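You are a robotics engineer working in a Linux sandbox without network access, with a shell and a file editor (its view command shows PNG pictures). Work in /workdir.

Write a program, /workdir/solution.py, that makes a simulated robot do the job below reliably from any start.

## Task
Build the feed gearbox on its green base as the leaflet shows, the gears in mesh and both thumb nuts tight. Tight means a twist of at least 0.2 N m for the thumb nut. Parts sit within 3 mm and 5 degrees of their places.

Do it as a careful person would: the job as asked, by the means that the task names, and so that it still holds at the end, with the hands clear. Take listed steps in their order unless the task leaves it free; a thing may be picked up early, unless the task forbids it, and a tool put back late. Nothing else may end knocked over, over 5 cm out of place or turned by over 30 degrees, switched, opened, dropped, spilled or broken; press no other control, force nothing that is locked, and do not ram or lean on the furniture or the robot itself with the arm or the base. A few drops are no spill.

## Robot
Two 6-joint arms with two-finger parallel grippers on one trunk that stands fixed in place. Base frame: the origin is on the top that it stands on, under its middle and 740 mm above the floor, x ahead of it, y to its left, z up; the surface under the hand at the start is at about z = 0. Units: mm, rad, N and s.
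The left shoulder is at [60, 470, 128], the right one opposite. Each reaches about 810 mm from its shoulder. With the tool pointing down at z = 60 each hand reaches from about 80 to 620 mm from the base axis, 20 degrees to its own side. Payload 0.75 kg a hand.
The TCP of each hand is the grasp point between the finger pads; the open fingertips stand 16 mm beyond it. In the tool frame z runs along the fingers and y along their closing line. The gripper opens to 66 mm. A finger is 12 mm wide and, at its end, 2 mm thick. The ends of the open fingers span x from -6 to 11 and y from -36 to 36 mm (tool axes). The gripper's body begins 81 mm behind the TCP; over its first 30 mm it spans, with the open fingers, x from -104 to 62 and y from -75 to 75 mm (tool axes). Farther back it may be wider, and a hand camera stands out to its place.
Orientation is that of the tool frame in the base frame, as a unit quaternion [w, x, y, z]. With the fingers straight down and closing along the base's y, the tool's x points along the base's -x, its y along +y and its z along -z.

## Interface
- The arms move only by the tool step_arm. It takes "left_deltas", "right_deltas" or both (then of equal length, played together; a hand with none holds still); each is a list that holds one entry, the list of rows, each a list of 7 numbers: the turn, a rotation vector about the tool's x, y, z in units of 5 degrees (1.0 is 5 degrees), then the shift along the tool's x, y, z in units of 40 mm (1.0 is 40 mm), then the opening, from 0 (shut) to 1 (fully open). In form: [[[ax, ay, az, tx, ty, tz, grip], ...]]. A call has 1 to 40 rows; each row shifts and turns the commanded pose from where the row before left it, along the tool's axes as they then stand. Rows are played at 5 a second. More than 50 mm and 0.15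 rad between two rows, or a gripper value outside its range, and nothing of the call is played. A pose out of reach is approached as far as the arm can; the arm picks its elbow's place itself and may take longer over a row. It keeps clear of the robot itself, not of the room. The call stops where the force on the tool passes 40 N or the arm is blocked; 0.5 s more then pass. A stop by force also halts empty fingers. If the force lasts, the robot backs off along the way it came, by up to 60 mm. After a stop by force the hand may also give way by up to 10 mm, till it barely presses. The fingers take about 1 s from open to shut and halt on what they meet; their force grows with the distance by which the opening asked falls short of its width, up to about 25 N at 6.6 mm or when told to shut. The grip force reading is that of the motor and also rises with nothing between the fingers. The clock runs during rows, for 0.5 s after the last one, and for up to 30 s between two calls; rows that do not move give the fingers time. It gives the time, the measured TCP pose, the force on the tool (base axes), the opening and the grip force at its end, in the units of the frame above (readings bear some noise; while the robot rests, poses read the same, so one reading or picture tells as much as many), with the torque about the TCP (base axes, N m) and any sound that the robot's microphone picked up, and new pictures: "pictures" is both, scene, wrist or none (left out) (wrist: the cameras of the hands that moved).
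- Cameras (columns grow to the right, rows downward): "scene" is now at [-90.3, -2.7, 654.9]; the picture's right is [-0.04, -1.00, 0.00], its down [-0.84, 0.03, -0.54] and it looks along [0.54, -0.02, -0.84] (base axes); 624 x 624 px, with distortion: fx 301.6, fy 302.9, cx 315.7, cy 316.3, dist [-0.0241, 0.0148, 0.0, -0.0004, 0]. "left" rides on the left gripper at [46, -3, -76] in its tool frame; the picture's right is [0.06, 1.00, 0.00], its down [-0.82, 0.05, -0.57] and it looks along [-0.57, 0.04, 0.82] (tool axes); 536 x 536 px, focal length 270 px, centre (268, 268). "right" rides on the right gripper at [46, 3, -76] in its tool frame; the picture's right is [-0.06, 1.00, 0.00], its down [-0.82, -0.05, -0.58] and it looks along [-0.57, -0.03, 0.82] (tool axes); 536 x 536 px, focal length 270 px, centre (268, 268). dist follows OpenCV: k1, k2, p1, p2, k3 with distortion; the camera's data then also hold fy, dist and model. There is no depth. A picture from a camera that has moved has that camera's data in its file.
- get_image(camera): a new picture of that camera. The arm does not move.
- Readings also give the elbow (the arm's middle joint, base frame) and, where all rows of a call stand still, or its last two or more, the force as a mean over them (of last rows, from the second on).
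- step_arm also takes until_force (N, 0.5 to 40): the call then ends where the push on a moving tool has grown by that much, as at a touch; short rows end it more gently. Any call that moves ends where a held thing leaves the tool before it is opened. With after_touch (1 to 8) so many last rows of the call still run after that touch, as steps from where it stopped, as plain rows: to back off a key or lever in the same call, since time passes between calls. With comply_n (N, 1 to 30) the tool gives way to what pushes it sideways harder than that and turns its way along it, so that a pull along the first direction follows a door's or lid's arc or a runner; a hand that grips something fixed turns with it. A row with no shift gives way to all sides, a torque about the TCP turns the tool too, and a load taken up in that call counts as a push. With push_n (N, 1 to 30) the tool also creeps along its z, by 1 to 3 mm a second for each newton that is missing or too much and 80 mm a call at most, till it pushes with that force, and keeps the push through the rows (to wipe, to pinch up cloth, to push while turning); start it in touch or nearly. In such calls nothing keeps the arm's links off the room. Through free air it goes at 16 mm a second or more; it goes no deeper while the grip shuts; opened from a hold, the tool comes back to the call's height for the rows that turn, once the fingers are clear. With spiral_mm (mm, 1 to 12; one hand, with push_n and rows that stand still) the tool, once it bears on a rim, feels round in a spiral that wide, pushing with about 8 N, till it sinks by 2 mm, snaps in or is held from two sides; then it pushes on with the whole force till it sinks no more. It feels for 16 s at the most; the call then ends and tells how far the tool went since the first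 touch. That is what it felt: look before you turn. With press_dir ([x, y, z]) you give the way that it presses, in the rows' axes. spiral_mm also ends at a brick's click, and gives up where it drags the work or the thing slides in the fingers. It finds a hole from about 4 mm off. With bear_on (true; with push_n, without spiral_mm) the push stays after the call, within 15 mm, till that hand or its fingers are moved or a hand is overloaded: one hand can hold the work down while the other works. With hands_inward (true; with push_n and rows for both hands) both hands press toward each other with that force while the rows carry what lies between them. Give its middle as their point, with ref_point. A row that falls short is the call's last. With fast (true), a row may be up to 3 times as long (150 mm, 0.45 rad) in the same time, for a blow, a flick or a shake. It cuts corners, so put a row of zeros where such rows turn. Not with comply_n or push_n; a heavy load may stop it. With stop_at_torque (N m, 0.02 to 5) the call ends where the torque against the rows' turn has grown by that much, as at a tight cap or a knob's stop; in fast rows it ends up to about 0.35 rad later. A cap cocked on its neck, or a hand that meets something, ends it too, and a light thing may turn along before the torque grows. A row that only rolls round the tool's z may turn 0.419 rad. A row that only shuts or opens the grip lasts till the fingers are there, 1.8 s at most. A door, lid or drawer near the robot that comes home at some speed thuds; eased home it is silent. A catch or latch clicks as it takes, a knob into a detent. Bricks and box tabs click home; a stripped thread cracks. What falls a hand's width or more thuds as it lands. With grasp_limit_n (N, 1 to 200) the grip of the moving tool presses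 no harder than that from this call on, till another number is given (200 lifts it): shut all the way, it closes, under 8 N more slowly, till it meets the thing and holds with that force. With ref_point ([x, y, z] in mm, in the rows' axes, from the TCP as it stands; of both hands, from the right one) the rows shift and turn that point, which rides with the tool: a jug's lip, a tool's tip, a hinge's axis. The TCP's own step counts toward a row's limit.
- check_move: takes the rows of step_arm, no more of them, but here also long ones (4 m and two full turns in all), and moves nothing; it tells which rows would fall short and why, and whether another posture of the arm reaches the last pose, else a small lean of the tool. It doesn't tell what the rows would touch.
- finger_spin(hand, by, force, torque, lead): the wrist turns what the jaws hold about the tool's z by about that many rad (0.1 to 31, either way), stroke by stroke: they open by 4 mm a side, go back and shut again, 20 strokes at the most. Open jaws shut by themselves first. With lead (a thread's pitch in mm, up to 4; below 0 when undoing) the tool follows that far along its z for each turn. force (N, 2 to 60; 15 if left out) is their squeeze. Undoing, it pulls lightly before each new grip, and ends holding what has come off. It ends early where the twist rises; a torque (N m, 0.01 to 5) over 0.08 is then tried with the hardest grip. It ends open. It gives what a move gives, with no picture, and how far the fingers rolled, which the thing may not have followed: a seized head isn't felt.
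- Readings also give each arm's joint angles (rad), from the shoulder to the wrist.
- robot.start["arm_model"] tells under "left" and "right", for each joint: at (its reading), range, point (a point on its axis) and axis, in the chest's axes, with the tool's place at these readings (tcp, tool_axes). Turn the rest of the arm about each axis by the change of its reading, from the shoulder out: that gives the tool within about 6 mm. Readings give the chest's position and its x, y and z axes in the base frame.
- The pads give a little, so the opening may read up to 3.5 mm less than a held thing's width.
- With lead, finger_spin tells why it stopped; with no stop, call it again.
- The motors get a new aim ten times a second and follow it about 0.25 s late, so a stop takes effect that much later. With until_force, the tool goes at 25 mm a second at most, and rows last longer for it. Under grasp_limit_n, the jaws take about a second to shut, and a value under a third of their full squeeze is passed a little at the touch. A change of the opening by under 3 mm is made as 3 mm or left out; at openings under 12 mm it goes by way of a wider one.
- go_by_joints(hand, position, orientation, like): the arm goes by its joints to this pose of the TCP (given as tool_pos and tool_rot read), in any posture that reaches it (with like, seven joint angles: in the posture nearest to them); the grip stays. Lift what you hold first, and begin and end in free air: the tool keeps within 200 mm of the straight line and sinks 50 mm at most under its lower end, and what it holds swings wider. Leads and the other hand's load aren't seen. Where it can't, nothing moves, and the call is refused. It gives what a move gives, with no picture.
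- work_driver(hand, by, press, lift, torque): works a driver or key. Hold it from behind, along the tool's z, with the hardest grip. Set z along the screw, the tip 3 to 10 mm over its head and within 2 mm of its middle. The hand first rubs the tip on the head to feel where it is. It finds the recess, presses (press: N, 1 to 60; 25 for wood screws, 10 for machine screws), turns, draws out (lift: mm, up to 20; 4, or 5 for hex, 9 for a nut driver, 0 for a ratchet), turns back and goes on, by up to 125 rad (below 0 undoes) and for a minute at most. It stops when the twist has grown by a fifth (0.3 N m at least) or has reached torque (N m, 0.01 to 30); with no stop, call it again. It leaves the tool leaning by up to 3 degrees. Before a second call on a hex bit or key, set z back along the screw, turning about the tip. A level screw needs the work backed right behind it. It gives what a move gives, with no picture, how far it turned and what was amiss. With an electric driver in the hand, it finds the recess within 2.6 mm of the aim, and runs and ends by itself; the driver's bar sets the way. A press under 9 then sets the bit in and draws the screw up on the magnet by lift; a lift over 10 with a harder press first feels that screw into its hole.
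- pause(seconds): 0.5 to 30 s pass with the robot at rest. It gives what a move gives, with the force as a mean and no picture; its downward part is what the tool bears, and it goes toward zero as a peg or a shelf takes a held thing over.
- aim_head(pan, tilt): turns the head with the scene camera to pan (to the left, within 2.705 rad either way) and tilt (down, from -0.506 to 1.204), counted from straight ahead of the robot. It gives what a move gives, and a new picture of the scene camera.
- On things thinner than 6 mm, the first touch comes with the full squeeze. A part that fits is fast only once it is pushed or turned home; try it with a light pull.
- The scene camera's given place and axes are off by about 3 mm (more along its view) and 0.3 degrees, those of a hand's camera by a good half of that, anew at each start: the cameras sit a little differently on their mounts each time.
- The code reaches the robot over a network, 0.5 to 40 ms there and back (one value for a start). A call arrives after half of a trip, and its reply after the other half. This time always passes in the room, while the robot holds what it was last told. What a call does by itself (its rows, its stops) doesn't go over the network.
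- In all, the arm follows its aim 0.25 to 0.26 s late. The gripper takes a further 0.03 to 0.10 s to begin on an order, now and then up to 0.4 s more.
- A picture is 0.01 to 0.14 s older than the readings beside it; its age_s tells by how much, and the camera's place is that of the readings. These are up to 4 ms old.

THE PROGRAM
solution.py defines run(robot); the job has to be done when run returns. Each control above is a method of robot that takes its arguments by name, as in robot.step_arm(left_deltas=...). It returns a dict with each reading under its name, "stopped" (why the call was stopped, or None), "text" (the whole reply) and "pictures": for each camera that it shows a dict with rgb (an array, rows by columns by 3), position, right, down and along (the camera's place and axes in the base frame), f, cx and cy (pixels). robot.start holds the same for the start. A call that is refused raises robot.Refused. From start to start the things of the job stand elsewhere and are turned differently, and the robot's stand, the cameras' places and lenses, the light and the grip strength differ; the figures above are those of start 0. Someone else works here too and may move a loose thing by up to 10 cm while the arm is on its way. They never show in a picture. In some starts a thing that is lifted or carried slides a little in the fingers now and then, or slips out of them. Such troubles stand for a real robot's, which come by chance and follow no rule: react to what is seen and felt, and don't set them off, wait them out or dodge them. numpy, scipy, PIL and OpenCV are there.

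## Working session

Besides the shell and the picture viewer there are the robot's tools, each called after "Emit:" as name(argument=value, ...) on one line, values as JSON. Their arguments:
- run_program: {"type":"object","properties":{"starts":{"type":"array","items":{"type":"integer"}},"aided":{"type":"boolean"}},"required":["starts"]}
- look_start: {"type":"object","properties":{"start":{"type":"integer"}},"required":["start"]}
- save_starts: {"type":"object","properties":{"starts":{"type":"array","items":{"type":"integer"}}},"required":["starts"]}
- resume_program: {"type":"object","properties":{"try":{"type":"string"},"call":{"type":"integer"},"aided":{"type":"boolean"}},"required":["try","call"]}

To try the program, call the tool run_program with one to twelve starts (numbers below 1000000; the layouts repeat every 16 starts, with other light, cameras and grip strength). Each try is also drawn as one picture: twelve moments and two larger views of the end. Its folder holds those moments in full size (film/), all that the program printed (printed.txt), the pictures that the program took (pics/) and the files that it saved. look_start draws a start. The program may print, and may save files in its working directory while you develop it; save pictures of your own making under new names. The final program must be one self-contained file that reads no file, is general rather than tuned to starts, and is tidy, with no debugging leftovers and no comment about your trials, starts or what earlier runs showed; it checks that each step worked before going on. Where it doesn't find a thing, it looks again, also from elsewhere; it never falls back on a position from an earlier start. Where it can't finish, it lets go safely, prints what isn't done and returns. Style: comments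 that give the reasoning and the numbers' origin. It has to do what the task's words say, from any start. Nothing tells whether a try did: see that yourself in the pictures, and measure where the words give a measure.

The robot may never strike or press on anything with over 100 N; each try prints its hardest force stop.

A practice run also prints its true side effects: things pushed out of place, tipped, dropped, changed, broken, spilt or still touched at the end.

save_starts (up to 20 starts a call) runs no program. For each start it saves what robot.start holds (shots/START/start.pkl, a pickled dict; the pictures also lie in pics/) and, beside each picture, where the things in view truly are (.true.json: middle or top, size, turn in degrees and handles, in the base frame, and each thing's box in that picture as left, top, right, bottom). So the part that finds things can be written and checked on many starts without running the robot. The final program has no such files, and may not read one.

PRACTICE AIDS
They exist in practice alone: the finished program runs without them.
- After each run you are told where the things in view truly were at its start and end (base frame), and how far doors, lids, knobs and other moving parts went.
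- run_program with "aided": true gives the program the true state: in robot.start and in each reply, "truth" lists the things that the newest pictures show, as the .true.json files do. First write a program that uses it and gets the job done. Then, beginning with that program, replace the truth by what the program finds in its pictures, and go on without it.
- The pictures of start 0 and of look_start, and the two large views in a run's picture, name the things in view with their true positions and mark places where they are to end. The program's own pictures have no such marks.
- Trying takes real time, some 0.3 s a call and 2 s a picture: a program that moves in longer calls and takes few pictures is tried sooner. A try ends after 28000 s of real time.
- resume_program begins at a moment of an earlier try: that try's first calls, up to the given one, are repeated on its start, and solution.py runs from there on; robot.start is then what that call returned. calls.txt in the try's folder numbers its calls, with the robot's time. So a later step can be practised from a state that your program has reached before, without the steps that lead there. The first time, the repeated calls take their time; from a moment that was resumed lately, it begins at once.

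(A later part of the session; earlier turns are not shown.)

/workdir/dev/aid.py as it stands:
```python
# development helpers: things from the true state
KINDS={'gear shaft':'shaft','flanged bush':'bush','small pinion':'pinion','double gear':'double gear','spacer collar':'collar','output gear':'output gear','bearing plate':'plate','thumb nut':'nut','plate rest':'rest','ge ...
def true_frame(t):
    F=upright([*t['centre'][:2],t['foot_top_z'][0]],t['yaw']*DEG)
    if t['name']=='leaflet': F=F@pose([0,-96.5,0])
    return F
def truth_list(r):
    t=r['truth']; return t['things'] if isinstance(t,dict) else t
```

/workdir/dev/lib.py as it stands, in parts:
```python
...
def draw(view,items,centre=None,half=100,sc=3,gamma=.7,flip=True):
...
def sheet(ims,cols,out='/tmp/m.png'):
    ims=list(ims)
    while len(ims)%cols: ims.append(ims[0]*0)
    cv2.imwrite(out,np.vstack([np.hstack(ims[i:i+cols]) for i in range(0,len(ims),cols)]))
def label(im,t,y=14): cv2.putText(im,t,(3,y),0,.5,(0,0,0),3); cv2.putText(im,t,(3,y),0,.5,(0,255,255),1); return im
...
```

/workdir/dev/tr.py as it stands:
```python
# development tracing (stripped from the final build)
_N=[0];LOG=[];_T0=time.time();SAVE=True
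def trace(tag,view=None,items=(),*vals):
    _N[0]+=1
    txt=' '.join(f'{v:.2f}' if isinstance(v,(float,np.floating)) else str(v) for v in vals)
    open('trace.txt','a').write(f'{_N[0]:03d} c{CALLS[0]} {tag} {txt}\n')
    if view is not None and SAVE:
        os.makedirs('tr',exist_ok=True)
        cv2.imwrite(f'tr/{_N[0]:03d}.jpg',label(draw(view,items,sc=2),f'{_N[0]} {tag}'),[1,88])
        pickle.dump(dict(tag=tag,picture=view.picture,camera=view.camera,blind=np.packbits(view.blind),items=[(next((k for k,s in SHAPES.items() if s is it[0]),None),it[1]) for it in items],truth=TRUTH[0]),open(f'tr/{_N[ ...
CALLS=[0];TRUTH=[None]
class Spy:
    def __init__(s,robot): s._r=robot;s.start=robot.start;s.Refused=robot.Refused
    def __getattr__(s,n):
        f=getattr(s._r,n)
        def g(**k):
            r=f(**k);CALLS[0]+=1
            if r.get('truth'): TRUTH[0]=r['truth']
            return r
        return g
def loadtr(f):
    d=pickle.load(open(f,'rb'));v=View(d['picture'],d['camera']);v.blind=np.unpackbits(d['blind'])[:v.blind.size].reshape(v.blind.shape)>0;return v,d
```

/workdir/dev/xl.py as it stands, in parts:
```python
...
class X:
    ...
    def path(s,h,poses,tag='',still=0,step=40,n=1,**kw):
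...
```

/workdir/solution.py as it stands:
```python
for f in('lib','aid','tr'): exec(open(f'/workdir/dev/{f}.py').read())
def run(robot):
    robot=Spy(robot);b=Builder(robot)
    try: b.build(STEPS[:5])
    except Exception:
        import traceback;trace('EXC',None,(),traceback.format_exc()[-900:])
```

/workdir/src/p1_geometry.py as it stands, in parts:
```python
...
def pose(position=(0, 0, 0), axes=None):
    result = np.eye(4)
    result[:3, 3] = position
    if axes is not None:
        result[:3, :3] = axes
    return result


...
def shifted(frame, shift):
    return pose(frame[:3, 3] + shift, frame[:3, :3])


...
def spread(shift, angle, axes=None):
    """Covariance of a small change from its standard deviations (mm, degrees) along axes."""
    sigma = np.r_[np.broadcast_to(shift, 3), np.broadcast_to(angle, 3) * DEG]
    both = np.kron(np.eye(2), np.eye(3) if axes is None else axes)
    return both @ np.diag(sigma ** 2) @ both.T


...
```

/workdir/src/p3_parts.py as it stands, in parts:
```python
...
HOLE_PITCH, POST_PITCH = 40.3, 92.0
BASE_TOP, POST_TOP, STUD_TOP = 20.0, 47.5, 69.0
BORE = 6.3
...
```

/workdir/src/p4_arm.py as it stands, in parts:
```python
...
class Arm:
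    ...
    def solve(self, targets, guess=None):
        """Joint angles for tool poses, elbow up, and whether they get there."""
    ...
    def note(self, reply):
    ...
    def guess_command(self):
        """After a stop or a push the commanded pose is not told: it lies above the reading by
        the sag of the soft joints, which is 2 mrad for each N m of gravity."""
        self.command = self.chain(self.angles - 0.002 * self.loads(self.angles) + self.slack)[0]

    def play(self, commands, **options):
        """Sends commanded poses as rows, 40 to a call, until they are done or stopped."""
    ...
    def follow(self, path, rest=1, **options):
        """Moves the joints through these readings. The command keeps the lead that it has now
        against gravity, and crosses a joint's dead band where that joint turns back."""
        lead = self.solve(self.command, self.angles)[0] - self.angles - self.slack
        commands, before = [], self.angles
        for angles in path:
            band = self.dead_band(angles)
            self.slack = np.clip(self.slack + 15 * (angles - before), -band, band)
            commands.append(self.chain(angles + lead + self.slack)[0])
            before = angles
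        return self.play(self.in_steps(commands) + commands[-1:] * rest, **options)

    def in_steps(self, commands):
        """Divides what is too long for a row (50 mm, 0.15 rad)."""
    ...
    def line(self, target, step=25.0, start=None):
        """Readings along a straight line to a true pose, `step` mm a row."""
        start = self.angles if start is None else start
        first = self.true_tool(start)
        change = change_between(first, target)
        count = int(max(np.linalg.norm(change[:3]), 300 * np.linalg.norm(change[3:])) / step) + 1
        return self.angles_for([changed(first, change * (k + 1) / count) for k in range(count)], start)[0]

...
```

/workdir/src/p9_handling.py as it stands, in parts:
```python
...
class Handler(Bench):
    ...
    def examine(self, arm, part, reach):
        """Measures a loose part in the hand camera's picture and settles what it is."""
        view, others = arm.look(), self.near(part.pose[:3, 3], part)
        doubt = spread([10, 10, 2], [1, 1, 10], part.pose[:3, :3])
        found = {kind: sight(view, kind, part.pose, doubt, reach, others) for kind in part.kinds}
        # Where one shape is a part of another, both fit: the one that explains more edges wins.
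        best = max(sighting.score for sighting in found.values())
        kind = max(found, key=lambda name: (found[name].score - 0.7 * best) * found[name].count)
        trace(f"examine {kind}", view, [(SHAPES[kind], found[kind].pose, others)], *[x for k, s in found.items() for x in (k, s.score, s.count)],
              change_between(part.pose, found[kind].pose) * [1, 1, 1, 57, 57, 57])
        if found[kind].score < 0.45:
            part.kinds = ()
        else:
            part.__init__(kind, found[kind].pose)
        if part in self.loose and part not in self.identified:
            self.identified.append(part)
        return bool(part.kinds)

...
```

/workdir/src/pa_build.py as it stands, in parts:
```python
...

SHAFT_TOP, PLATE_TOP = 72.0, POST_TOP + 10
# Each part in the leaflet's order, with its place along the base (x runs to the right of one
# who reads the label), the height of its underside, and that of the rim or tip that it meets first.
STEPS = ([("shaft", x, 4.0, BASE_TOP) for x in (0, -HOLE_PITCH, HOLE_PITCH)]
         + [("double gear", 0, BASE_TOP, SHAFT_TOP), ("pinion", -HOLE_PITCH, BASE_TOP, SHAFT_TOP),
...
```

```bash
cd /workdir; python3 - <<'E'
exec(open('/workdir/dev/lib.py').read());exec(open('/workdir/dev/tr.py').read());exec(open('/workdir/dev/aid.py').read())
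v,d=loadtr('runs/013_start3/tr/141.pkl')
for t in truth_list(d): print({k:t[k] for k in t if k not in('box',)})
ims=[cv2.resize(cv2.imread(f'runs/013_start3/tr/{n:03d}.jpg'),None,fx=.5,fy=.5,interpolation=cv2.INTER_AREA) for n in (23,24,95,110,119,141)]
sheet(ims,3)
E
```

```text
{'name': 'gear shaft', 'centre': [230.0, -40.0, 40.0], 'size': [12.0, 12.0, 68.0], 'yaw': -91.0, 'tilt': 0, 'foot_top_z': [6.0, 74.0]}
{'name': 'flanged bush', 'centre': [212.0, 297.0, 30.0], 'size': [23.0, 23.0, 20.0], 'yaw': -59.0, 'tilt': 0, 'foot_top_z': [20.0, 40.0]}
{'name': 'gear shaft', 'centre': [230.0, 40.0, 40.0], 'size': [12.0, 12.0, 68.0], 'yaw': -90.0, 'tilt': 0, 'foot_top_z': [6.0, 74.0]}
{'name': 'flanged bush', 'centre': [241.0, 249.0, 30.0], 'size': [23.0, 23.0, 20.0], 'yaw': -59.0, 'tilt': 0, 'foot_top_z': [20.0, 40.0]}
{'name': 'gear shaft', 'centre': [230.0, 0.0, 40.0], 'size': [12.0, 12.0, 68.0], 'yaw': -92.0, 'tilt': 1, 'foot_top_z': [6.0, 74.0]}
{'name': 'flanged bush', 'centre': [270.0, 202.0, 30.0], 'size': [23.0, 23.0, 20.0], 'yaw': -59.0, 'tilt': 0, 'foot_top_z': [20.0, 40.0]}
{'name': 'small pinion', 'centre': [230.0, 40.0, 35.0], 'size': [32.0, 31.0, 26.0], 'yaw': 146.0, 'tilt': 0, 'foot_top_z': [22.0, 48.0]}
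{'name': 'double gear', 'centre': [230.0, 0.0, 35.0], 'size': [56.0, 56.0, 26.0], 'yaw': 169.0, 'tilt': 0, 'foot_top_z': [22.0, 48.0]}
{'name': 'spacer collar', 'centre': [288.0, -288.0, 17.0], 'size': [19.0, 19.0, 14.0], 'yaw': -6.0, 'tilt': 0, 'foot_top_z': [10.0, 24.0]}
{'name': 'output gear', 'centre': [111.0, -239.0, 6.0], 'size': [56.0, 56.0, 12.0], 'yaw': 67.0, 'tilt': 0, 'foot_top_z': [0.0, 12.0]}
{'name': 'bearing plate', 'centre': [336.0, -12.0, 25.0], 'size': [214.0, 36.0, 10.0], 'yaw': -83.0, 'tilt': 0, 'foot_top_z': [20.0, 30.0]}
{'name': 'thumb nut', 'centre': [322.0, -151.0, 19.0], 'size': [27.0, 27.0, 17.0], 'yaw': 85.0, 'tilt': 0, 'foot_top_z': [10.0, 27.0]}
{'name': 'thumb nut', 'centre': [420.0, -101.0, 9.0], 'size': [27.0, 27.0, 17.0], 'yaw': -92.0, 'tilt': 0, 'foot_top_z': [0.0, 17.0]}
{'name': 'gearbox base', 'centre': [230.0, 0.0, 35.0], 'size': [220.0, 90.0, 69.0], 'yaw': -90.0, 'tilt': 0, 'foot_top_z': [0.0, 69.0]}
{'name': 'plate rest', 'centre': [336.0, -12.0, 10.0], 'size': [160.0, 56.0, 20.0], 'yaw': -83.0, 'tilt': 0, 'foot_top_z': [0.0, 20.0]}
{'name': 'shaft board', 'centre': [268.0, 266.0, 10.0], 'size': [170.0, 120.0, 20.0], 'yaw': -59.0, 'tilt': 0, 'foot_top_z': [0.0, 20.0]}
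```

View /tmp/m.png

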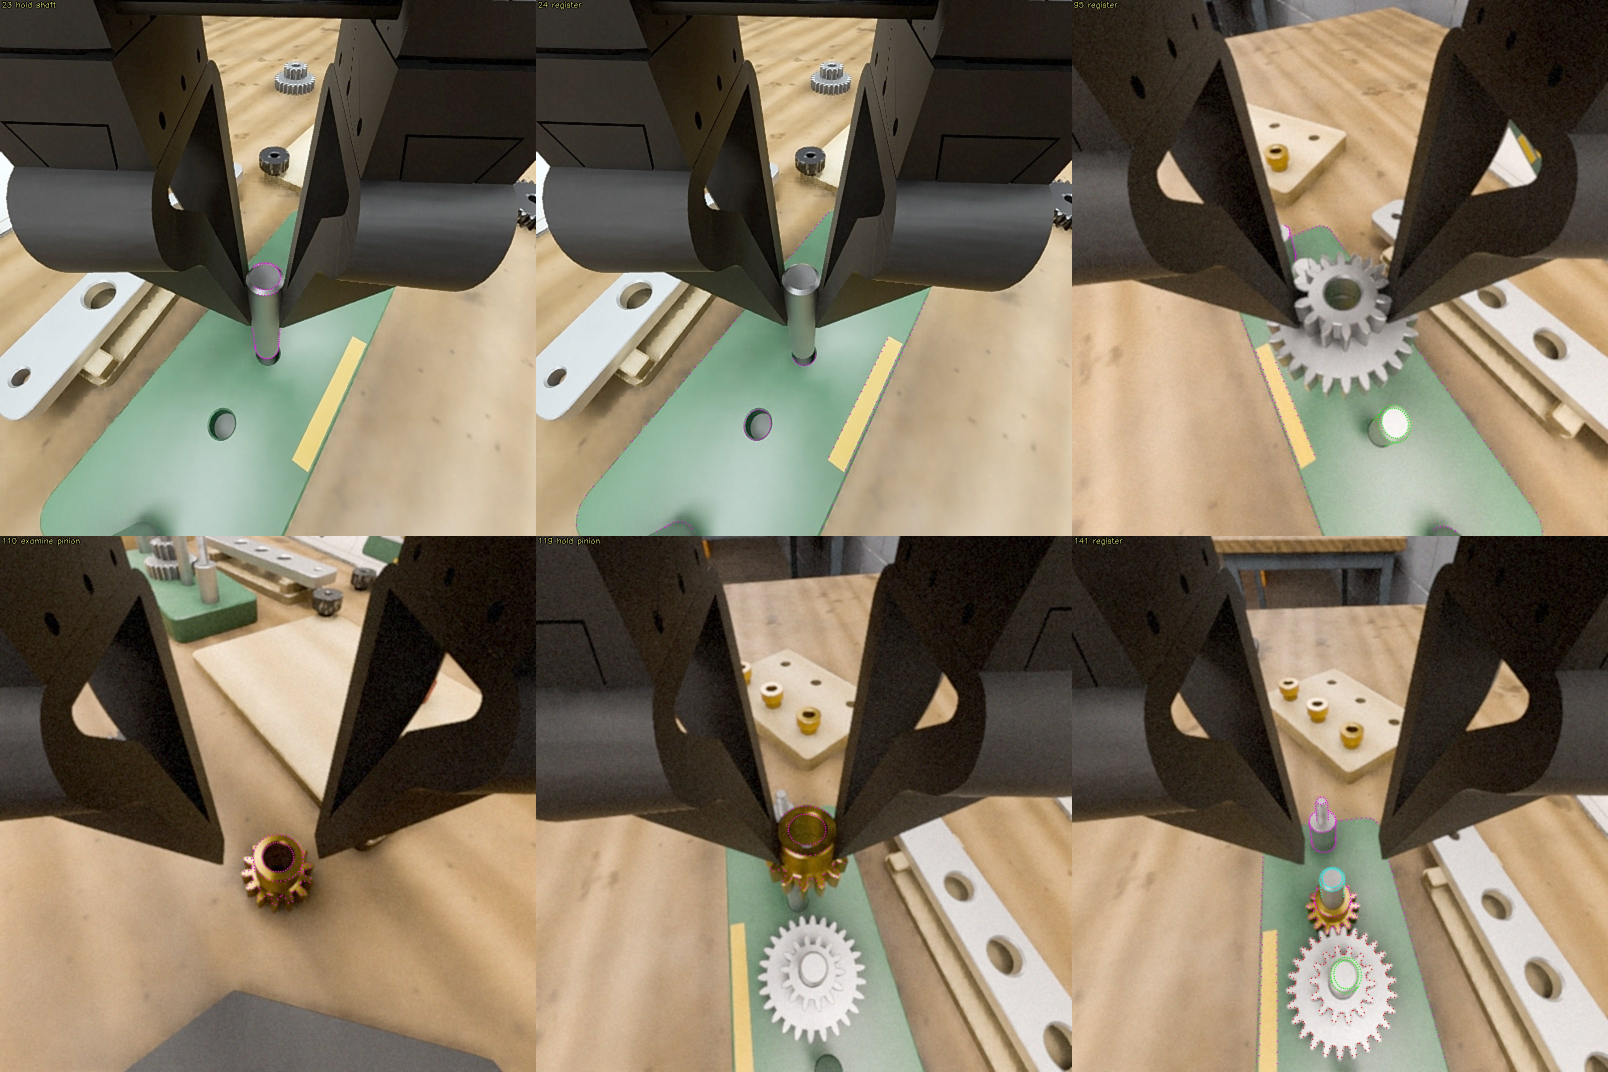

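```bash
cd /workdir; cat > dev/sub.py <<'E'
def sub(f,a,b):
    f='/workdir/src/'+f; s=open(f).read(); assert s.count(a)==1,(f,a,s.count(a)); open(f,'w').write(s.replace(a,b))
E
python3 - <<'E'
exec(open('/workdir/dev/sub.py').read())
sub('p3_parts.py','BASE_TOP, POST_TOP, STUD_TOP = 20.0, 47.5, 69.0','BASE_TOP, POST_TOP, STUD_TOP = 22.0, 49.5, 69.0')
sub('pa_build.py','72.0, POST_TOP + 10','74.0, POST_TOP + 10')
sub('pa_build.py','("shaft", x, 4.0, BASE_TOP)','("shaft", x, SHAFT_TOP - 68, BASE_TOP)')
sub('p9_handling.py','spread([10, 10, 2], [1, 1, 10], part.pose[:3, :3])','spread([10, 10, 0.7], [1, 1, 10], part.pose[:3, :3])')
sub('p4_arm.py','''        return self.play(self.in_steps(commands) + commands[-1:] * rest, **options)''','''        start = self.angles
        self.play(self.in_steps(commands) + commands[-1:] * rest, **options)
        trace_move(self, start, path, lead)
        return self.reply''')
E
cat >> dev/tr.py <<'E'
def trace_move(arm,start,path,lead):
    pickle.dump(dict(side=arm.side,call=CALLS[0],start=start,path=np.array(path),lead=lead,slack=arm.slack,end=arm.angles,cmd=arm.solve(arm.command,arm.angles)[0],clock=arm.reply['clock'],force=arm.reply[arm.side+'_wrist_force'],part=arm.part.kind if arm.part else None),open('moves.pkl','ab'))
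E
sed -i 's/b.build(STEPS\[:5\])/b.build()/' solution.py
```

```text
(no output)
```

Emit:
run_program(starts=[3,7,4], aided=true)

```text
start 3: the program ran to its end; ended at 470 s after 237 calls; force stops 0; side effects: gb bush0 is still touched; picture: runs/014_start3/film.png
truly, at the start (base frame, mm): gear shaft middle [267.0, 330.0, 38.0], turned -59.0 degrees; flanged bush middle [212.0, 297.0, 30.0], turned -59.0 degrees; gear shaft middle [296.0, 282.0, 38.0], turned -59.0 degrees; flanged bush middle [241.0, 249.0, 30.0], turned -59.0 degrees; gear shaft middle [325.0, 234.0, 38.0], turned -59.0 degrees; flanged bush middle [270.0, 201.0, 30.0], turned -59.0 degrees; small pinion middle [140.0, -341.0, 13.0], turned 128.0 degrees; double gear middle [409.0, -342.0, 13.0], turned 121.0 degrees; spacer collar middle [288.0, -288.0, 17.0], turned -6.0 degrees; output gear middle [111.0, -239.0, 6.0], turned 67.0 degrees; bearing plate middle [336.0, -12.0, 25.0], turned -83.0 degrees; thumb nut middle [322.0, -151.0, 19.0], turned 85.0 degrees; thumb nut middle [420.0, -101.0, 9.0], turned -92.0 degrees; gear board middle [256.0, -250.0, 5.0], turned -91.0 degrees; plate rest middle [336.0, -12.0, 10.0], turned -83.0 degrees; shaft board middle [269.0, 266.0, 10.0], turned -59.0 degrees
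truly, at the end (base frame, mm): gear shaft middle [230.0, -40.0, 40.0], turned -90.0 degrees; flanged bush middle [212.0, 300.0, 79.0], turned -58.0 degrees; gear shaft middle [230.0, 40.0, 40.0], turned -91.0 degrees; flanged bush middle [230.0, 40.0, 59.0], turned -74.0 degrees; gear shaft middle [230.0, 0.0, 40.0], turned -75.0 degrees; flanged bush middle [230.0, 0.0, 59.0], turned -74.0 degrees; small pinion middle [230.0, 40.0, 35.0], turned 154.0 degrees; double gear middle [230.0, 0.0, 35.0], turned 167.0 degrees; output gear middle [230.0, -41.0, 42.0], turned 48.0 degrees; bearing plate middle [230.0, 0.0, 54.0], turned -90.0 degrees; thumb nut middle [322.0, -151.0, 19.0], turned 85.0 degrees; thumb nut middle [420.0, -101.0, 9.0], turned -92.0 degrees; shaft board middle [268.0, 266.0, 10.0], turned -59.0 degrees; gear board middle [256.0, -250.0, 5.0], turned -91.0 degrees; gearbox base middle [230.0, 0.0, 35.0], turned -90.0 degrees; plate rest middle [336.0, -12.0, 10.0], turned -83.0 degrees

start 7: the program ran to its end; ended at 1101 s after 323 calls; force stops 0; side effects: none; picture: runs/014_start7/film.png
truly, at the start (base frame, mm): gear shaft middle [215.0, 268.0, 38.0], turned -115.0 degrees; flanged bush middle [157.0, 295.0, 30.0], turned -115.0 degrees; gear shaft middle [192.0, 217.0, 38.0], turned -115.0 degrees; flanged bush middle [134.0, 244.0, 30.0], turned -115.0 degrees; gear shaft middle [168.0, 167.0, 38.0], turned -115.0 degrees; flanged bush middle [110.0, 194.0, 30.0], turned -115.0 degrees; small pinion middle [423.0, -116.0, 13.0], turned -101.0 degrees; double gear middle [209.0, -323.0, 23.0], turned -138.0 degrees; spacer collar middle [230.0, -240.0, 17.0], turned 82.0 degrees; output gear middle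 [388.0, -293.0, 6.0], turned -1.0 degrees; bearing plate middle [346.0, 8.0, 25.0], turned -100.0 degrees; thumb nut middle [379.0, -204.0, 9.0], turned -6.0 degrees; thumb nut middle [370.0, -353.0, 9.0], turned -105.0 degrees; plate rest middle [346.0, 8.0, 10.0], turned -100.0 degrees; gearbox base middle [230.0, 0.0, 35.0], turned -90.0 degrees; gear board middle [260.0, -250.0, 5.0], turned -90.0 degrees
truly, at the end (base frame, mm): gear shaft middle [230.0, -41.0, 40.0], turned -135.0 degrees; flanged bush middle [230.0, -41.0, 59.0], turned -135.0 degrees; gear shaft middle [230.0, 40.0, 40.0], turned -137.0 degrees; flanged bush middle [230.0, 40.0, 59.0], turned -104.0 degrees; gear shaft middle [230.0, 0.0, 40.0], turned -121.0 degrees; flanged bush middle [230.0, 0.0, 59.0], turned -106.0 degrees; small pinion middle [230.0, 40.0, 35.0], turned -93.0 degrees; double gear middle [230.0, 0.0, 35.0], turned -116.0 degrees; output gear middle [230.0, -41.0, 42.0], turned 6.0 degrees; bearing plate middle [230.0, -1.0, 54.0], turned 90.0 degrees; thumb nut middle [230.0, 92.0, 71.0], turned -65.0 degrees; thumb nut middle [229.0, -92.0, 74.0], turned -70.0 degrees; gearbox base middle [230.0, 0.0, 35.0], turned -90.0 degrees; plate rest middle [346.0, 8.0, 10.0], turned -100.0 degrees; gear board middle [260.0, -250.0, 5.0], turned -90.0 degrees; leaflet middle [573.0, -65.0, 133.0], turned -91.0 degrees

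start 4: the program ran to its end; ended at 282 s after 129 calls; force stops 0; side effects: gb collar is still touched; picture: runs/014_start4/film.png
truly, at the start (base frame, mm): gear shaft middle [320.0, 406.0, 38.0], turned -70.0 degrees; flanged bush middle [260.0, 384.0, 30.0], turned -70.0 degrees; gear shaft middle [339.0, 353.0, 38.0], turned -70.0 degrees; flanged bush middle [279.0, 331.0, 30.0], turned -70.0 degrees; gear shaft middle [358.0, 300.0, 38.0], turned -70.0 degrees; flanged bush middle [298.0, 279.0, 30.0], turned -70.0 degrees; small pinion middle [193.0, -246.0, 23.0], turned -95.0 degrees; double gear middle [407.0, -164.0, 13.0], turned 145.0 degrees; spacer collar middle [94.0, -102.0, 7.0], turned 20.0 degrees; output gear middle [393.0, -307.0, 6.0], turned -23.0 degrees; bearing plate middle [383.0, 56.0, 25.0], turned -95.0 degrees; thumb nut middle [274.0, -234.0, 19.0], turned 122.0 degrees; thumb nut middle [186.0, -169.0, 19.0], turned -155.0 degrees; gear board middle [260.0, -150.0, 5.0], turned -90.0 degrees; plate rest middle [383.0, 56.0, 10.0], turned -95.0 degrees; gearbox base middle [230.0, 100.0, 35.0], turned -90.0 degrees
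truly, at the end (base frame, mm): gear shaft middle [230.0, 60.0, 40.0], turned -119.0 degrees; gear shaft middle [230.0, 140.0, 40.0], turned -105.0 degrees; flanged bush middle [278.0, 332.0, 30.0], turned -70.0 degrees; gear shaft middle [230.0, 100.0, 40.0], turned -105.0 degrees; flanged bush middle [298.0, 279.0, 30.0], turned -70.0 degrees; double gear middle [230.0, 100.0, 35.0], turned 169.0 degrees; spacer collar middle [95.0, -102.0, 57.0], turned 21.0 degrees; output gear middle [393.0, -307.0, 6.0], turned -23.0 degrees; bearing plate middle [383.0, 56.0, 25.0], turned -95.0 degrees; thumb nut middle [274.0, -234.0, 19.0], turned 122.0 degrees; thumb nut middle [186.0, -169.0, 19.0], turned -155.0 degrees; gear board middle [260.0, -150.0, 5.0], turned -90.0 degrees; gearbox base middle [230.0, 100.0, 35.0], turned -90.0 degrees; plate rest middle [383.0, 56.0, 10.0], turned -95.0 degrees
```

```bash
cd /workdir; for s in 3 4; do tail -12 runs/014_start$s/trace.txt | cut -c1-200 | sed 's/  */ /g'; done; echo; awk '/examine nut/{p=1} p' runs/014_start7/trace.txt | grep -v "^   \| miss " | cut -c1-330 | sed 's/  */ /g' | head -90
```

```text
 File "solution.py", line 4, in run
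 try: b.build()
 ~~~~~~~^^
 File "/workdir/src/pa_build.py", line 142, in build
 self.fit_part(Place(kind, self.base.pose @ pose([x, 0, z]), entry - z, True))
 ~~~~~~~~~~~~~^^^^^^^^^^^^^^^^^^^^^^^^^^^^^^^^^^^^^^^^^^^^^^^^^^^^^^^^^^^^^^^^
 File "/workdir/src/pa_build.py", line 89, in fit_part
 goal = self.bring(arm, place, self.mesh_yaws(place) if meshes else yaws_for(place.kind))
 File "/workdir/src/p9_handling.py", line 126, in bring
 raise Trouble(f"the hand can't set the {place.kind} down in this grip")
<run_path>.Trouble: the hand can't set the bush down in this grip

 File "solution.py", line 4, in run
 try: b.build()
 ~~~~~~~^^
 File "/workdir/src/pa_build.py", line 142, in build
 self.fit_part(Place(kind, self.base.pose @ pose([x, 0, z]), entry - z, True))
 ~~~~~~~~~~~~~^^^^^^^^^^^^^^^^^^^^^^^^^^^^^^^^^^^^^^^^^^^^^^^^^^^^^^^^^^^^^^^^
 File "/workdir/src/pa_build.py", line 89, in fit_part
 goal = self.bring(arm, place, self.mesh_yaws(place) if meshes else yaws_for(place.kind))
 File "/workdir/src/p9_handling.py", line 126, in bring
 raise Trouble(f"the hand can't set the {place.kind} down in this grip")
<run_path>.Trouble: the hand can't set the collar down in this grip


282 c267 examine nut nut 0.77 108 shaft 0.02 116 [-0.42 -1.84 0.51 0.91 -0.78 -0.15]
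283 c268 examine nut nut 0.77 111 [-0.51 -0.19 -0.01 0.53 -0.16 0.03]
285 c271 closed 26.60 33.00
286 c272 hold nut 0.77 83 [-0.63 -0.12 1.38 0.14 -0.85 0.07] 26.60
287 c273 hold nut 0.70 84 [-0.11 0.01 0.27 0.13 -0.36 0.02] 26.60
288 c275 set aside [126.54 26.46 1.08] [125. 25. 0.]
289 c279 survey [('nut', [365, -354]), ('nut', [126, 26]), ('nut', [266, -561])]
290 c280 examine nut nut 0.77 108 [ 1.97 1.99 0.35 0.15 -0.88 -0.03]
291 c281 examine nut nut 0.71 110 [-0.23 -0.23 -0.25 -0.21 -0.95 -0.02]
293 c284 closed 26.30 33.30
294 c285 hold nut 0.66 81 [-0.8 -0.07 0.49 -0.05 -1.48 0.07] 26.30
295 c286 hold nut 0.71 82 [-0.17 -0.07 0.52 -0.22 0.3 0.06] 26.30
296 c286 register 0.94 78 [ 0.38 1.33 0.82 -0.05 -0.03 0.15] 
298 c287 hold nut 0.72 82 [-0.02 -0.01 0.05 -0.21 0.11 -0.01] 26.30
299 c287 register 0.94 77 [ 0.18 1.05 0.64 0. -0.02 0.15] 
305 c294 above [-0.1 0.13 12.66 0.06 0.01 -0.25] [ 1.9 -4.7 -2.1] None
306 c295 on stud [-0.08 -0.14 7.36 -0. -0.08 0.08] [ 1.2 0.4 11.4] None
307 c295 hold nut 0.77 82 [ 0.17 -0.05 -0.2 -0.38 -1.58 -0.06] 26.30
308 c295 register 0.95 81 [ 0.48 1.2 0.38 -0.11 -0.07 0.07] 
309 c296 spin clock: 681.9
left_tool_pos: [230.1, 94.8, 74.4]
left_tool_rot: [-0.013, 0.998, 0.056, -0.015]
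left_wrist_force: [-0.5, 2.4, 0.5]
left_mean force: [-0.66, 2.07, 0.81]
left_wrist_torque: [0.05, 0.0, -0.04]
left_finger_gap: 65.5
left_grip_force: 0.0
left_joint angles: [1.138, 0.3, 0.0, 1.693, 0.017, 1.183, -1.901]
left_elbow: [121.0, 338.2, 397.0]
right_tool_pos: [290.9, -462.4, 223.0]
right_tool_rot: [0.016, 0.008, 0.999, 0.033]
right_wrist_force: [-0.1, -0.2, 0.3]
right_mean force: [0.22, 0.05, 0
310 c296 spun [ -1.14 0.91 -5.73 -2.32 2.06 -113.78] [-0.5 2.4 0.5] the twist at the wrist rose to the torque asked for
311 c297 spin clock: 782.0
left_tool_pos: [229.1, 93.0, 81.3]
left_tool_rot: [-0.005, 0.957, -0.29, -0.01]
left_wrist_force: [1.1, -2.7, 1.7]
left_mean force: [1.49, -2.33, 1.37]
left_wrist_torque: [0.04, 0.03, 0.04]
left_finger_gap: 65.9
left_grip_force: 0.1
left_joint angles: [1.145, 0.286, 0.0, 1.689, 0.009, 1.187, -2.588]
left_elbow: [118.9, 341.0, 399.0]
right_tool_pos: [290.9, -462.4, 223.1]
right_tool_rot: [0.017, 0.007, 0.999, 0.033]
right_wrist_force: [0.0, -0.1, 0.4]
right_mean force: [-0.13, 0.24, 
312 c297 spun [ -1.49 0.05 1.23 -2.1 2.72 -153.7 ] [ 1.1 -2.7 1.7] None
313 c298 spin clock: 858.8
left_tool_pos: [227.1, 94.9, 75.3]
left_tool_rot: [-0.011, 0.935, -0.355, -0.009]
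left_wrist_force: [1.3, -4.9, 0.3]
left_mean force: [2.12, -4.97, 0.71]
left_wrist_torque: [0.06, 0.0, 0.04]
left_finger_gap: 65.9
left_grip_force: 0.1
left_joint angles: [1.152, 0.29, 0.0, 1.705, -0.003, 1.175, -2.716]
left_elbow: [118.0, 339.0, 397.8]
right_tool_pos: [290.9, -462.4, 223.1]
right_tool_rot: [0.017, 0.007, 0.999, 0.033]
right_wrist_force: [0.0, 0.3, 0.1]
right_mean force: [0.13, 0.08, -
314 c298 spun [ -3.14 2.35 -4.73 -1.41 3.92 -161.51] [ 1.3 -4.9 0.3] None
315 c300 register 0.92 103 [ 0.48 0.72 -1.35 -0.08 0.02 -0.11] 
316 c303 survey [('nut', [365, -354]), ('nut', [266, -561])]
317 c304 examine nut nut 0.69 108 shaft 0.05 135 [-2.91 -2.65 0.19 0.44 -0.7 0.13]
318 c305 examine nut nut 0.68 110 [-0.4 -0.33 -0.55 -0.29 -0.25 0.02]
320 c308 closed 26.30 32.90
321 c309 hold nut 0.74 82 [-0.42 -0.13 1.26 -0.11 -0.13 0.09] 26.30
322 c310 hold nut 0.66 82 [-0.11 0.02 0.06 0.35 -0.97 0.05] 26.30
323 c310 register 0.96 83 [-1.45 -1.9 0.01 0.1 0. -0.12] 
325 c311 hold nut 0.63 82 [ 0.04 -0.05 -0.09 0.13 0.36 0.06] 26.30
326 c311 register 0.95 80 [-1.77 -2.36 -0.41 0.09 0.12 -0.01] 
332 c317 above [-0.37 -0.25 12.53 0.07 0.15 0.18] [-3. -3.7 -1.8] None
333 c318 on stud [-0.14 0.42 7.68 -0.04 -0.06 -0.18] [ 0.7 -1.9 8.5] None
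334 c318 hold nut 0.71 82 [ 0.37 0.01 -0.32 0.13 -1.61 0.03] 26.30
335 c318 register 0.96 85 [-1.8 -2.28 -0.47 0.11 0.04 0.01] 
336 c319 spin clock: 958.3
left_tool_pos: [294.7, 472.3, 214.3]
left_tool_rot: [-0.004, -0.004, 1.0, -0.019]
left_wrist_force: [0.3, 0.1, 0.0]
left_mean force: [0.12, -0.04, -0.24]
left_wrist_torque: [-0.01, 0.02, -0.01]
left_finger_gap: 34.9
left_grip_force: 0.1
left_joint angles: [-0.042, -0.403, 0.0, 2.019, 0.037, 1.538, -0.037]
left_elbow: [-2.9, 467.1, 427.0]
right_tool_pos: [226.3, -87.1, 97.0]
right_tool_rot: [-0.038, 0.71, 0.703, -0.021]
```

```bash
cd /workdir; tail -6 runs/014_start7/calls.txt | cut -c1-400; ls runs/014_start7/; grep -A8 "c29[678] " runs/014_start7/trace.txt | head -0; grep "spun" runs/014_start7/trace.txt | sed 's/  */ /g'; python3 - <<'E'
exec(open('/workdir/dev/lib.py').read());exec(open('/workdir/dev/tr.py').read());exec(open('/workdir/dev/aid.py').read())
fs=sorted(glob.glob('runs/014_start7/tr/*.pkl'))
v,d=loadtr(fs[-1])
for t in truth_list(d): print(t['name'],t['centre'],t['foot_top_z'],t['tilt'],end='; ')
ims=[]
for f in ['runs/014_start7/tr/%03d.pkl'%n for n in (282,299,308,315,335)]+[fs[-1]]:
    v,d=loadtr(f);ims.append(label(draw(v,[],sc=1),f[-7:-4]))
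sheet(ims,3)
E
```

```text
318 895.8 s step_arm
319 958.3 s finger_spin
320 1027.7 s finger_spin
321 1097.9 s finger_spin
322 1099.5 s step_arm
323 1101.4 s step_arm
calls.txt
film
film.png
moves.pkl
pics
printed.txt
solution.py
tr
trace.txt
310 c296 spun [ -1.14 0.91 -5.73 -2.32 2.06 -113.78] [-0.5 2.4 0.5] the twist at the wrist rose to the torque asked for
312 c297 spun [ -1.49 0.05 1.23 -2.1 2.72 -153.7 ] [ 1.1 -2.7 1.7] None
314 c298 spun [ -3.14 2.35 -4.73 -1.41 3.92 -161.51] [ 1.3 -4.9 0.3] None
337 c319 spun [ 0.24 4.53 11.33 -3.94 -3.86 -147.84] [-0.8 -1.5 0.4] None
339 c320 spun [ -0.27 5.24 0.11 -6.13 -4.61 -170.59] [0.5 1.3 1.3] None
341 c321 spun [ -0.38 4.86 -12.33 -5.49 -3.05 -142.23] [1.8 0.7 1.4] None
gear shaft [230.0, -41.0, 40.0] [6.0, 74.0] 0; flanged bush [230.0, -41.0, 59.0] [50.0, 69.0] 0; gear shaft [230.0, 40.0, 40.0] [6.0, 74.0] 0; flanged bush [230.0, 40.0, 59.0] [50.0, 69.0] 0; gear shaft [230.0, 0.0, 40.0] [6.0, 74.0] 0; flanged bush [230.0, 0.0, 59.0] [50.0, 69.0] 0; small pinion [230.0, 40.0, 35.0] [22.0, 48.0] 0; double gear [230.0, 0.0, 35.0] [22.0, 48.0] 0; output gear [230.0, -41.0, 42.0] [36.0, 48.0] 0; bearing plate [230.0, -1.0, 54.0] [49.0, 59.0] 0; thumb nut [230.0, 92.0, 71.0] [63.0, 80.0] 0; thumb nut [229.0, -92.0, 74.0] [65.0, 82.0] 0; gearbox base [230.0, 0.0, 35.0] [0.0, 69.0] 0; plate rest [346.0, 8.0, 10.0] [0.0, 20.0] 0; gear board [260.0, -250.0, 5.0] [0.0, 10.0] 0; leaflet [573.0, -65.0, 133.0] [0.0, 265.0] 0; 
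```

View /tmp/m.png

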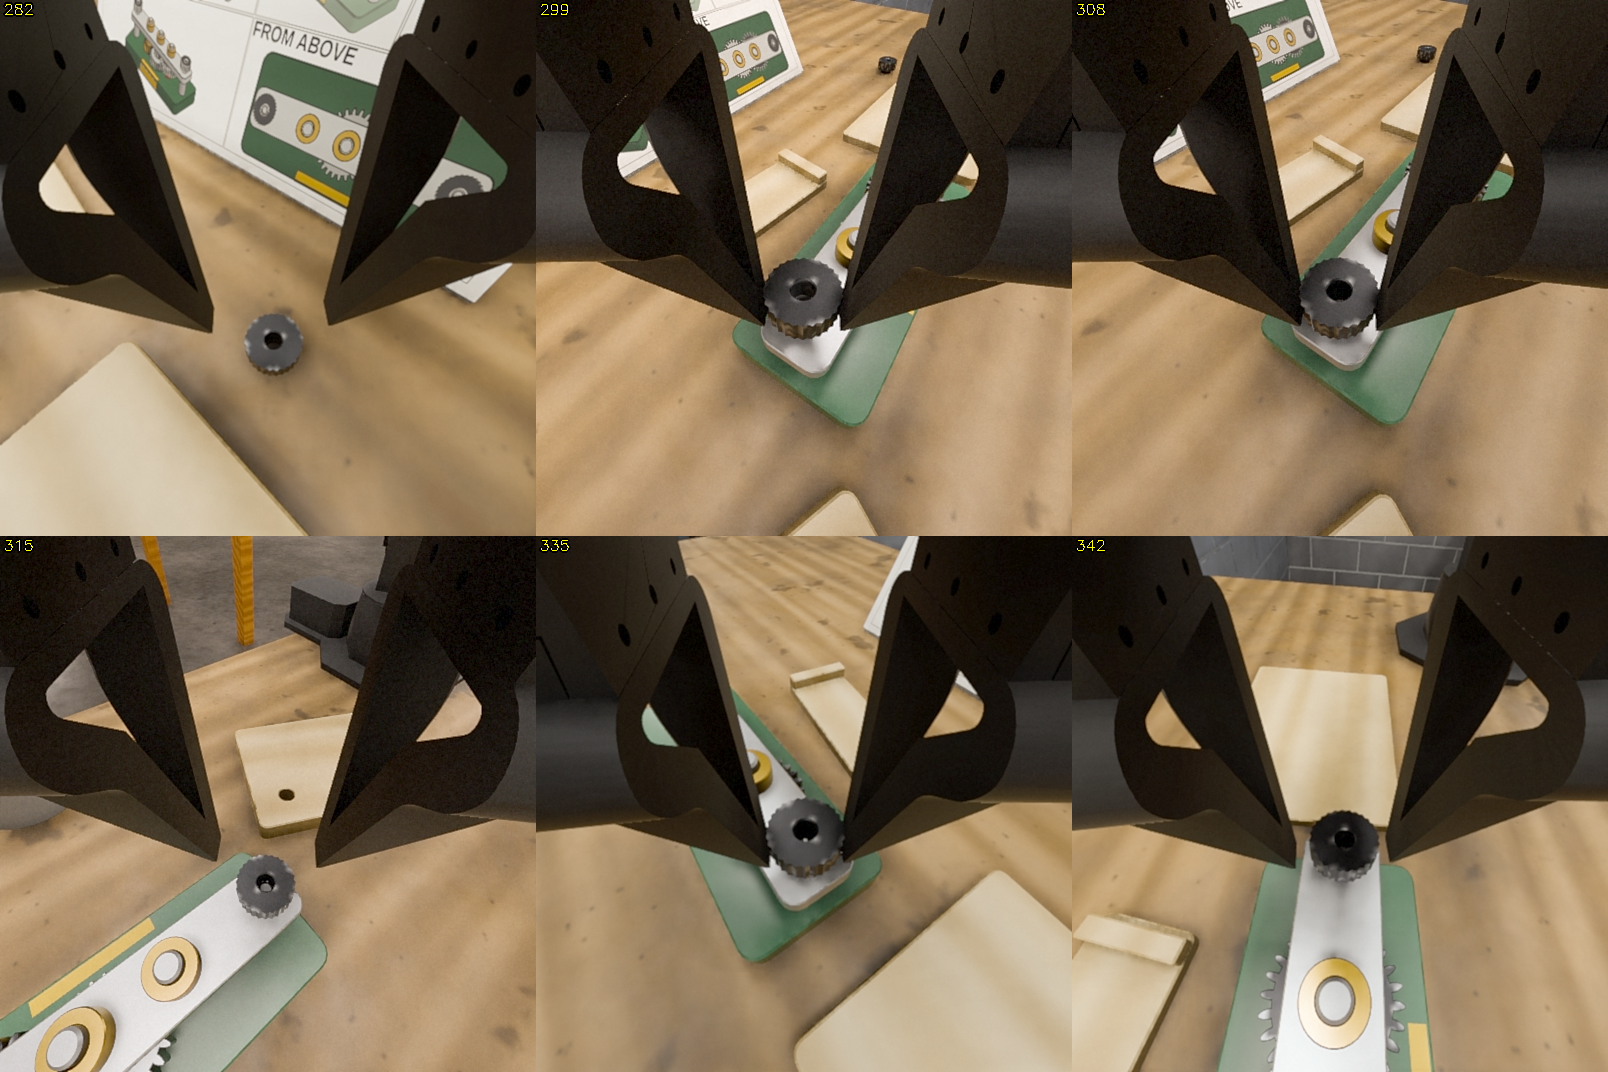

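```bash
cd /workdir; cat > dev/ckpt.py <<'E'
import pickle
G={}
def mk(n): return G[n].__new__(G[n])
class P(pickle.Pickler):
    def persistent_id(s,o):
        n=type(o).__name__
        if n=='Spy': return 'robot'
        if n=='Shape':
            for k,v in G['SHAPES'].items():
                if v is o: return k
    def reducer_override(s,o):
        n=type(o).__name__
        if not isinstance(o,type) and G.get(n) is type(o):
            d=dict(o.__dict__)
            if 'reply' in d: d['reply']={k:v for k,v in d['reply'].items() if k!='pictures'}
            return mk,(n,),d
        return NotImplemented
def save(o,f): P(open(f,'wb')).dump(o)
def load(f,robot):
    u=pickle.Unpickler(open(f,'rb'));u.persistent_load=lambda k:robot if k=='robot' else G['SHAPES'][k];return u.load()
E
cat >> dev/tr.py <<'E'
sys.path.insert(0,'/workdir/dev');import ckpt
def trace_state(tag,*o):
    ckpt.G=globals();os.makedirs('ck',exist_ok=True);ckpt.save(o,f'ck/{CALLS[0]:03d}_{tag}.pkl')
def load_state(f,robot):
    ckpt.G=globals();return ckpt.load(f,robot)
E
ls shots | tr '\n' ' '
cat > solution.py <<'E'
for f in('lib','aid','tr'): exec(open(f'/workdir/dev/{f}.py').read())
def run(robot):
    robot=Spy(robot)
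    class R: start=pickle.load(open('/workdir/shots/7/start.pkl','rb'))
    a=Arm(R,'left');a.robot=robot;a.note(robot.start);a.guess_command();a.opening=0
    a.command=shifted(a.command,-2*UP)
    def show(tag):
        r=a.reply;n=[t for t in truth_list(r) if t['name']=='thumb nut' and t['centre'][2]>40] if r.get('truth') else []
        extra=[l for l in r['text'].split('\n') if not l.startswith(('left','right','clock','chest','head'))]
        print(tag,r['clock'],np.array(r['left_tool_pos']),a.angles[5].round(2),'F',r['left_wrist_force'],'T',r['left_wrist_torque'],a.gap,r['stopped'],[(t['centre'],t['yaw'],t['tilt']) for t in n],str(extra)[:100])
    show('start')
    def roll(by,**o):
        n=int(abs(by)/.41)+1
        rows=[[0,0,by/n/(5*DEG),0,0,0,a.opening/66]]*n+[[0,0,0,0,0,0,a.opening/66]]
        a.note(robot.step_arm(left_deltas=[rows],**o))
    def lower(mm): a.note(robot.step_arm(left_deltas=[[[0,0,0,0,0,mm/40,a.opening/66]]]))
    def grip(o): a.opening=o;a.note(robot.step_arm(left_deltas=[[[0,0,0,0,0,0,o/66]]]))
    roll(2.2-a.angles[5],stop_at_torque=.3,pictures='wrist');show('first')
    for k in range(13):
        grip(36);roll(-2.2-a.angles[5]);lower(.8);show(' back');grip(0);show(' shut')
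        roll(4.4,stop_at_torque=.3,pictures='wrist');show('turn')
E
```

```text
0 1 10 11 12 13 14 15 2 3 4 5 6 7 8 9 
```

Emit:
resume_program(try="runs/014_start7", call=295, aided=true)

```text
start 7: the program ran to its end; ended at 664 s after 66 calls; force stops 0; side effects: gb nut0 is still touched; picture: runs/015_start7/film.png
truly, at the start (base frame, mm): gear shaft middle [215.0, 268.0, 38.0], turned -115.0 degrees; flanged bush middle [157.0, 295.0, 30.0], turned -115.0 degrees; gear shaft middle [192.0, 217.0, 38.0], turned -115.0 degrees; flanged bush middle [134.0, 244.0, 30.0], turned -115.0 degrees; gear shaft middle [168.0, 167.0, 38.0], turned -115.0 degrees; flanged bush middle [110.0, 194.0, 30.0], turned -115.0 degrees; small pinion middle [423.0, -116.0, 13.0], turned -101.0 degrees; double gear middle [209.0, -323.0, 23.0], turned -138.0 degrees; spacer collar middle [230.0, -240.0, 17.0], turned 82.0 degrees; output gear middle [388.0, -293.0, 6.0], turned -1.0 degrees; bearing plate middle [346.0, 8.0, 25.0], turned -100.0 degrees; thumb nut middle [379.0, -204.0, 9.0], turned -6.0 degrees; thumb nut middle [370.0, -353.0, 9.0], turned -105.0 degrees; plate rest middle [346.0, 8.0, 10.0], turned -100.0 degrees; gearbox base middle [230.0, 0.0, 35.0], turned -90.0 degrees; gear board middle [260.0, -250.0, 5.0], turned -90.0 degrees
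truly, at the end (base frame, mm): gear shaft middle [230.0, -41.0, 40.0], turned -135.0 degrees; flanged bush middle [230.0, -41.0, 59.0], turned -135.0 degrees; gear shaft middle [230.0, 40.0, 40.0], turned -137.0 degrees; flanged bush middle [230.0, 40.0, 59.0], turned -102.0 degrees; gear shaft middle [230.0, 0.0, 40.0], turned -120.0 degrees; flanged bush middle [230.0, 0.0, 59.0], turned -106.0 degrees; small pinion middle [230.0, 40.0, 35.0], turned -93.0 degrees; double gear middle [230.0, 0.0, 35.0], turned -116.0 degrees; output gear middle [230.0, -41.0, 42.0], turned 6.0 degrees; bearing plate middle [230.0, 0.0, 54.0], turned 90.0 degrees; thumb nut middle [230.0, 92.0, 74.0], turned 86.0 degrees; thumb nut middle [370.0, -353.0, 9.0], turned -105.0 degrees; gearbox base middle [230.0, 0.0, 35.0], turned -90.0 degrees; plate rest middle [346.0, 8.0, 10.0], turned -100.0 degrees; shaft board middle [162.0, 232.0, 10.0], turned -115.0 degrees; gear board middle [260.0, -250.0, 5.0], turned -90.0 degrees
 88.0, 0)] []
 shut 638.1 [228.9  93.9  83.3] -3.06 F [3.5, -3.6, 2.8] T [0.09, 0.01, -0.06] 26.3 None [([230.0, 92.0, 74.0], 88.0, 0)] []
turn 638.9 [228.9  93.9  83.3] -3.06 F [2.7, -2.9, 0.5] T [0.02, -0.04, 0.04] 26.3 None [([230.0, 92.0, 74.0], 88.0, 0)] []
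 back 641.3 [225.6  93.6  83. ] -3.06 F [0.4, -0.9, -0.3] T [0.04, 0.02, 0.02] 36.4 None [([230.0, 92.0, 74.0], 88.0, 0)] []
 shut 642.2 [228.2  94.7  82.9] -3.06 F [2.8, -1.0, 1.4] T [0.02, 0.01, 0.06] 26.3 None [([230.0, 92.0, 74.0], 88.0, 0)] []
turn 643.0 [228.2  94.7  82.9] -3.06 F [2.7, -0.2, 2.5] T [0.08, 0.06, 0.04] 26.3 None [([230.0, 92.0, 74.0], 88.0, 0)] []
 back 645.8 [228.1  94.8  83. ] -3.06 F [0.4, -0.1, 0.4] T [0.07, 0.02, -0.05] 36.4 None [([230.0, 92.0, 74.0], 88.0, 0)] []
 shut 646.8 [228.1  94.8  83. ] -3.06 F [0.3, 0.3, 1.2] T [-0.03, 0.06, -0.02] 26.3 None [([230.0, 92.0, 74.0], 87.0, 0)] []
turn 647.5 [228.1  94.8  83. ] -3.06 F [-1.4, 3.4, 0.5] T [-0.08, 0.05, 0.01] 26.3 None [([230.0, 92.0, 74.0], 87.0, 0)] []
 back 649.9 [229.   94.   82.7] -3.06 F [0.2, -0.5, 0.9] T [0.04, 0.05, -0.05] 36.4 None [([230.0, 92.0, 74.0], 87.0, 0)] []
 shut 650.9 [229.   93.7  82.7] -3.06 F [2.1, -2.7, 4.0] T [0.03, 0.08, -0.07] 26.3 None [([230.0, 92.0, 74.0], 87.0, 0)] []
turn 651.6 [229.   93.7  82.7] -3.06 F [0.6, 3.3, 0.6] T [-0.3, 0.34, 0.07] 26.3 None [([230.0, 92.0, 74.0], 87.0, 0)] []
 back 654.0 [225.5  92.7  82.6] -3.06 F [-0.3, 0.5, 0.7] T [-0.06, 0.03, -0.02] 36.4 None [([230.0, 92.0, 74.0], 87.0, 0)] []
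 shut 655.0 [228.7  94.   82.3] -3.06 F [2.7, -1.6, 4.9] T [0.08, 0.11, -0.02] 26.3 None [([230.0, 92.0, 74.0], 87.0, 0)] []
turn 655.7 [228.7  94.   82.2] -3.06 F [3.8, -2.7, 5.6] T [0.02, 0.29, 0.05] 26.3 None [([230.0, 92.0, 74.0], 87.0, 0)] []
 back 658.5 [228.6  94.2  82.3] -3.06 F [-0.5, 0.4, 0.2] T [0.06, 0.07, 0.05] 36.4 None [([230.0, 92.0, 74.0], 86.0, 0)] []
 shut 659.5 [228.6  94.2  82.3] -3.06 F [-0.5, 1.4, 1.1] T [-0.08, 0.04, 0.01] 26.3 None [([230.0, 92.0, 74.0], 86.0, 0)] []
turn 660.2 [228.6  94.2  82.3] -3.06 F [0.9, 0.6, 0.9] T [-0.06, 0.09, -0.01] 26.3 None [([230.0, 92.0, 74.0], 86.0, 0)] []
 back 662.6 [229.4  93.6  82.3] -3.06 F [1.0, -0.2, 2.4] T [0.06, 0.06, 0.0] 36.4 None [([230.0, 92.0, 74.0], 86.0, 0)] []
 shut 663.6 [228.9  93.1  82.5] -3.06 F [1.2, -2.6, 2.9] T [-0.01, 0.13, 0.04] 26.3 None [([230.0, 92.0, 74.0], 86.0, 0)] []
turn 664.3 [228.9  93.1  82.5] -3.06 F [3.9, -1.8, 3.5] T [-0.05, 0.25, 0.02] 26.3 None [([230.0, 92.0, 74.0], 86.0, 0)] []
```

```bash
cd /workdir; head -8 runs/015_start7/printed.txt | cut -c1-220
```

```text
start 604.9 [228.3  94.8  88.2] 0.09 F [0.5, -0.2, 11.7] T [0.16, 0.01, -0.11] 26.3 None [([230.0, 92.0, 75.0], -83.0, 0)] []
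first 606.9 [231.4  93.5  87.5] -2.02 F [1.7, -1.7, 6.3] T [0.27, -0.13, 0.06] 26.3 None [([230.0, 92.0, 75.0], 156.0, 0)] []
 back 610.0 [229.6  95.2  85.3] -1.83 F [0.5, -1.0, 2.7] T [0.05, -0.01, -0.08] 36.4 None [([230.0, 92.0, 75.0], 156.0, 0)] []
 shut 610.9 [229.9  93.5  85.2] -1.83 F [1.9, -1.5, 2.3] T [-0.01, -0.02, -0.07] 26.3 None [([230.0, 92.0, 75.0], 156.0, 0)] []
turn 612.2 [229.6  93.4  85. ] -3.05 F [-0.6, 0.5, 0.6] T [-0.17, -0.08, 0.11] 26.3 None [([230.0, 92.0, 74.0], 87.0, 0)] []
 back 614.7 [227.4  94.5  84.1] -3.06 F [0.1, 1.2, 2.6] T [0.07, 0.07, 0.05] 36.4 None [([230.0, 92.0, 74.0], 88.0, 0)] []
 shut 615.8 [228.5  95.1  83.5] -3.06 F [0.8, 2.8, 3.8] T [-0.09, 0.01, -0.01] 26.3 None [([230.0, 92.0, 74.0], 88.0, 0)] []
turn 616.5 [228.5  95.1  83.5] -3.06 F [0.4, 2.1, 4.3] T [-0.08, 0.02, -0.01] 26.3 None [([230.0, 92.0, 74.0], 88.0, 0)] []
```

```bash
cd /workdir; python3 - <<'E'
s=open('solution.py').read()
s=s[:s.index('    roll(2.2-')]+'''    roll(a.angles[5]+2.2,stop_at_torque=.3,pictures='wrist');show('first')
    for k in range(11):
        grip(36);roll(a.angles[5]-2.2);lower(.6);grip(0);show(' shut')
        roll(4.4,stop_at_torque=.3,pictures='wrist');show('turn')
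'''
s=s.replace("print(tag,r['clock'],","print(tag,file=open('out.txt','a'),*(").replace("str(extra)[:100])","str(extra)[:100]))")
open('solution.py','w').write(s)
E
```

```text
(no output)
```

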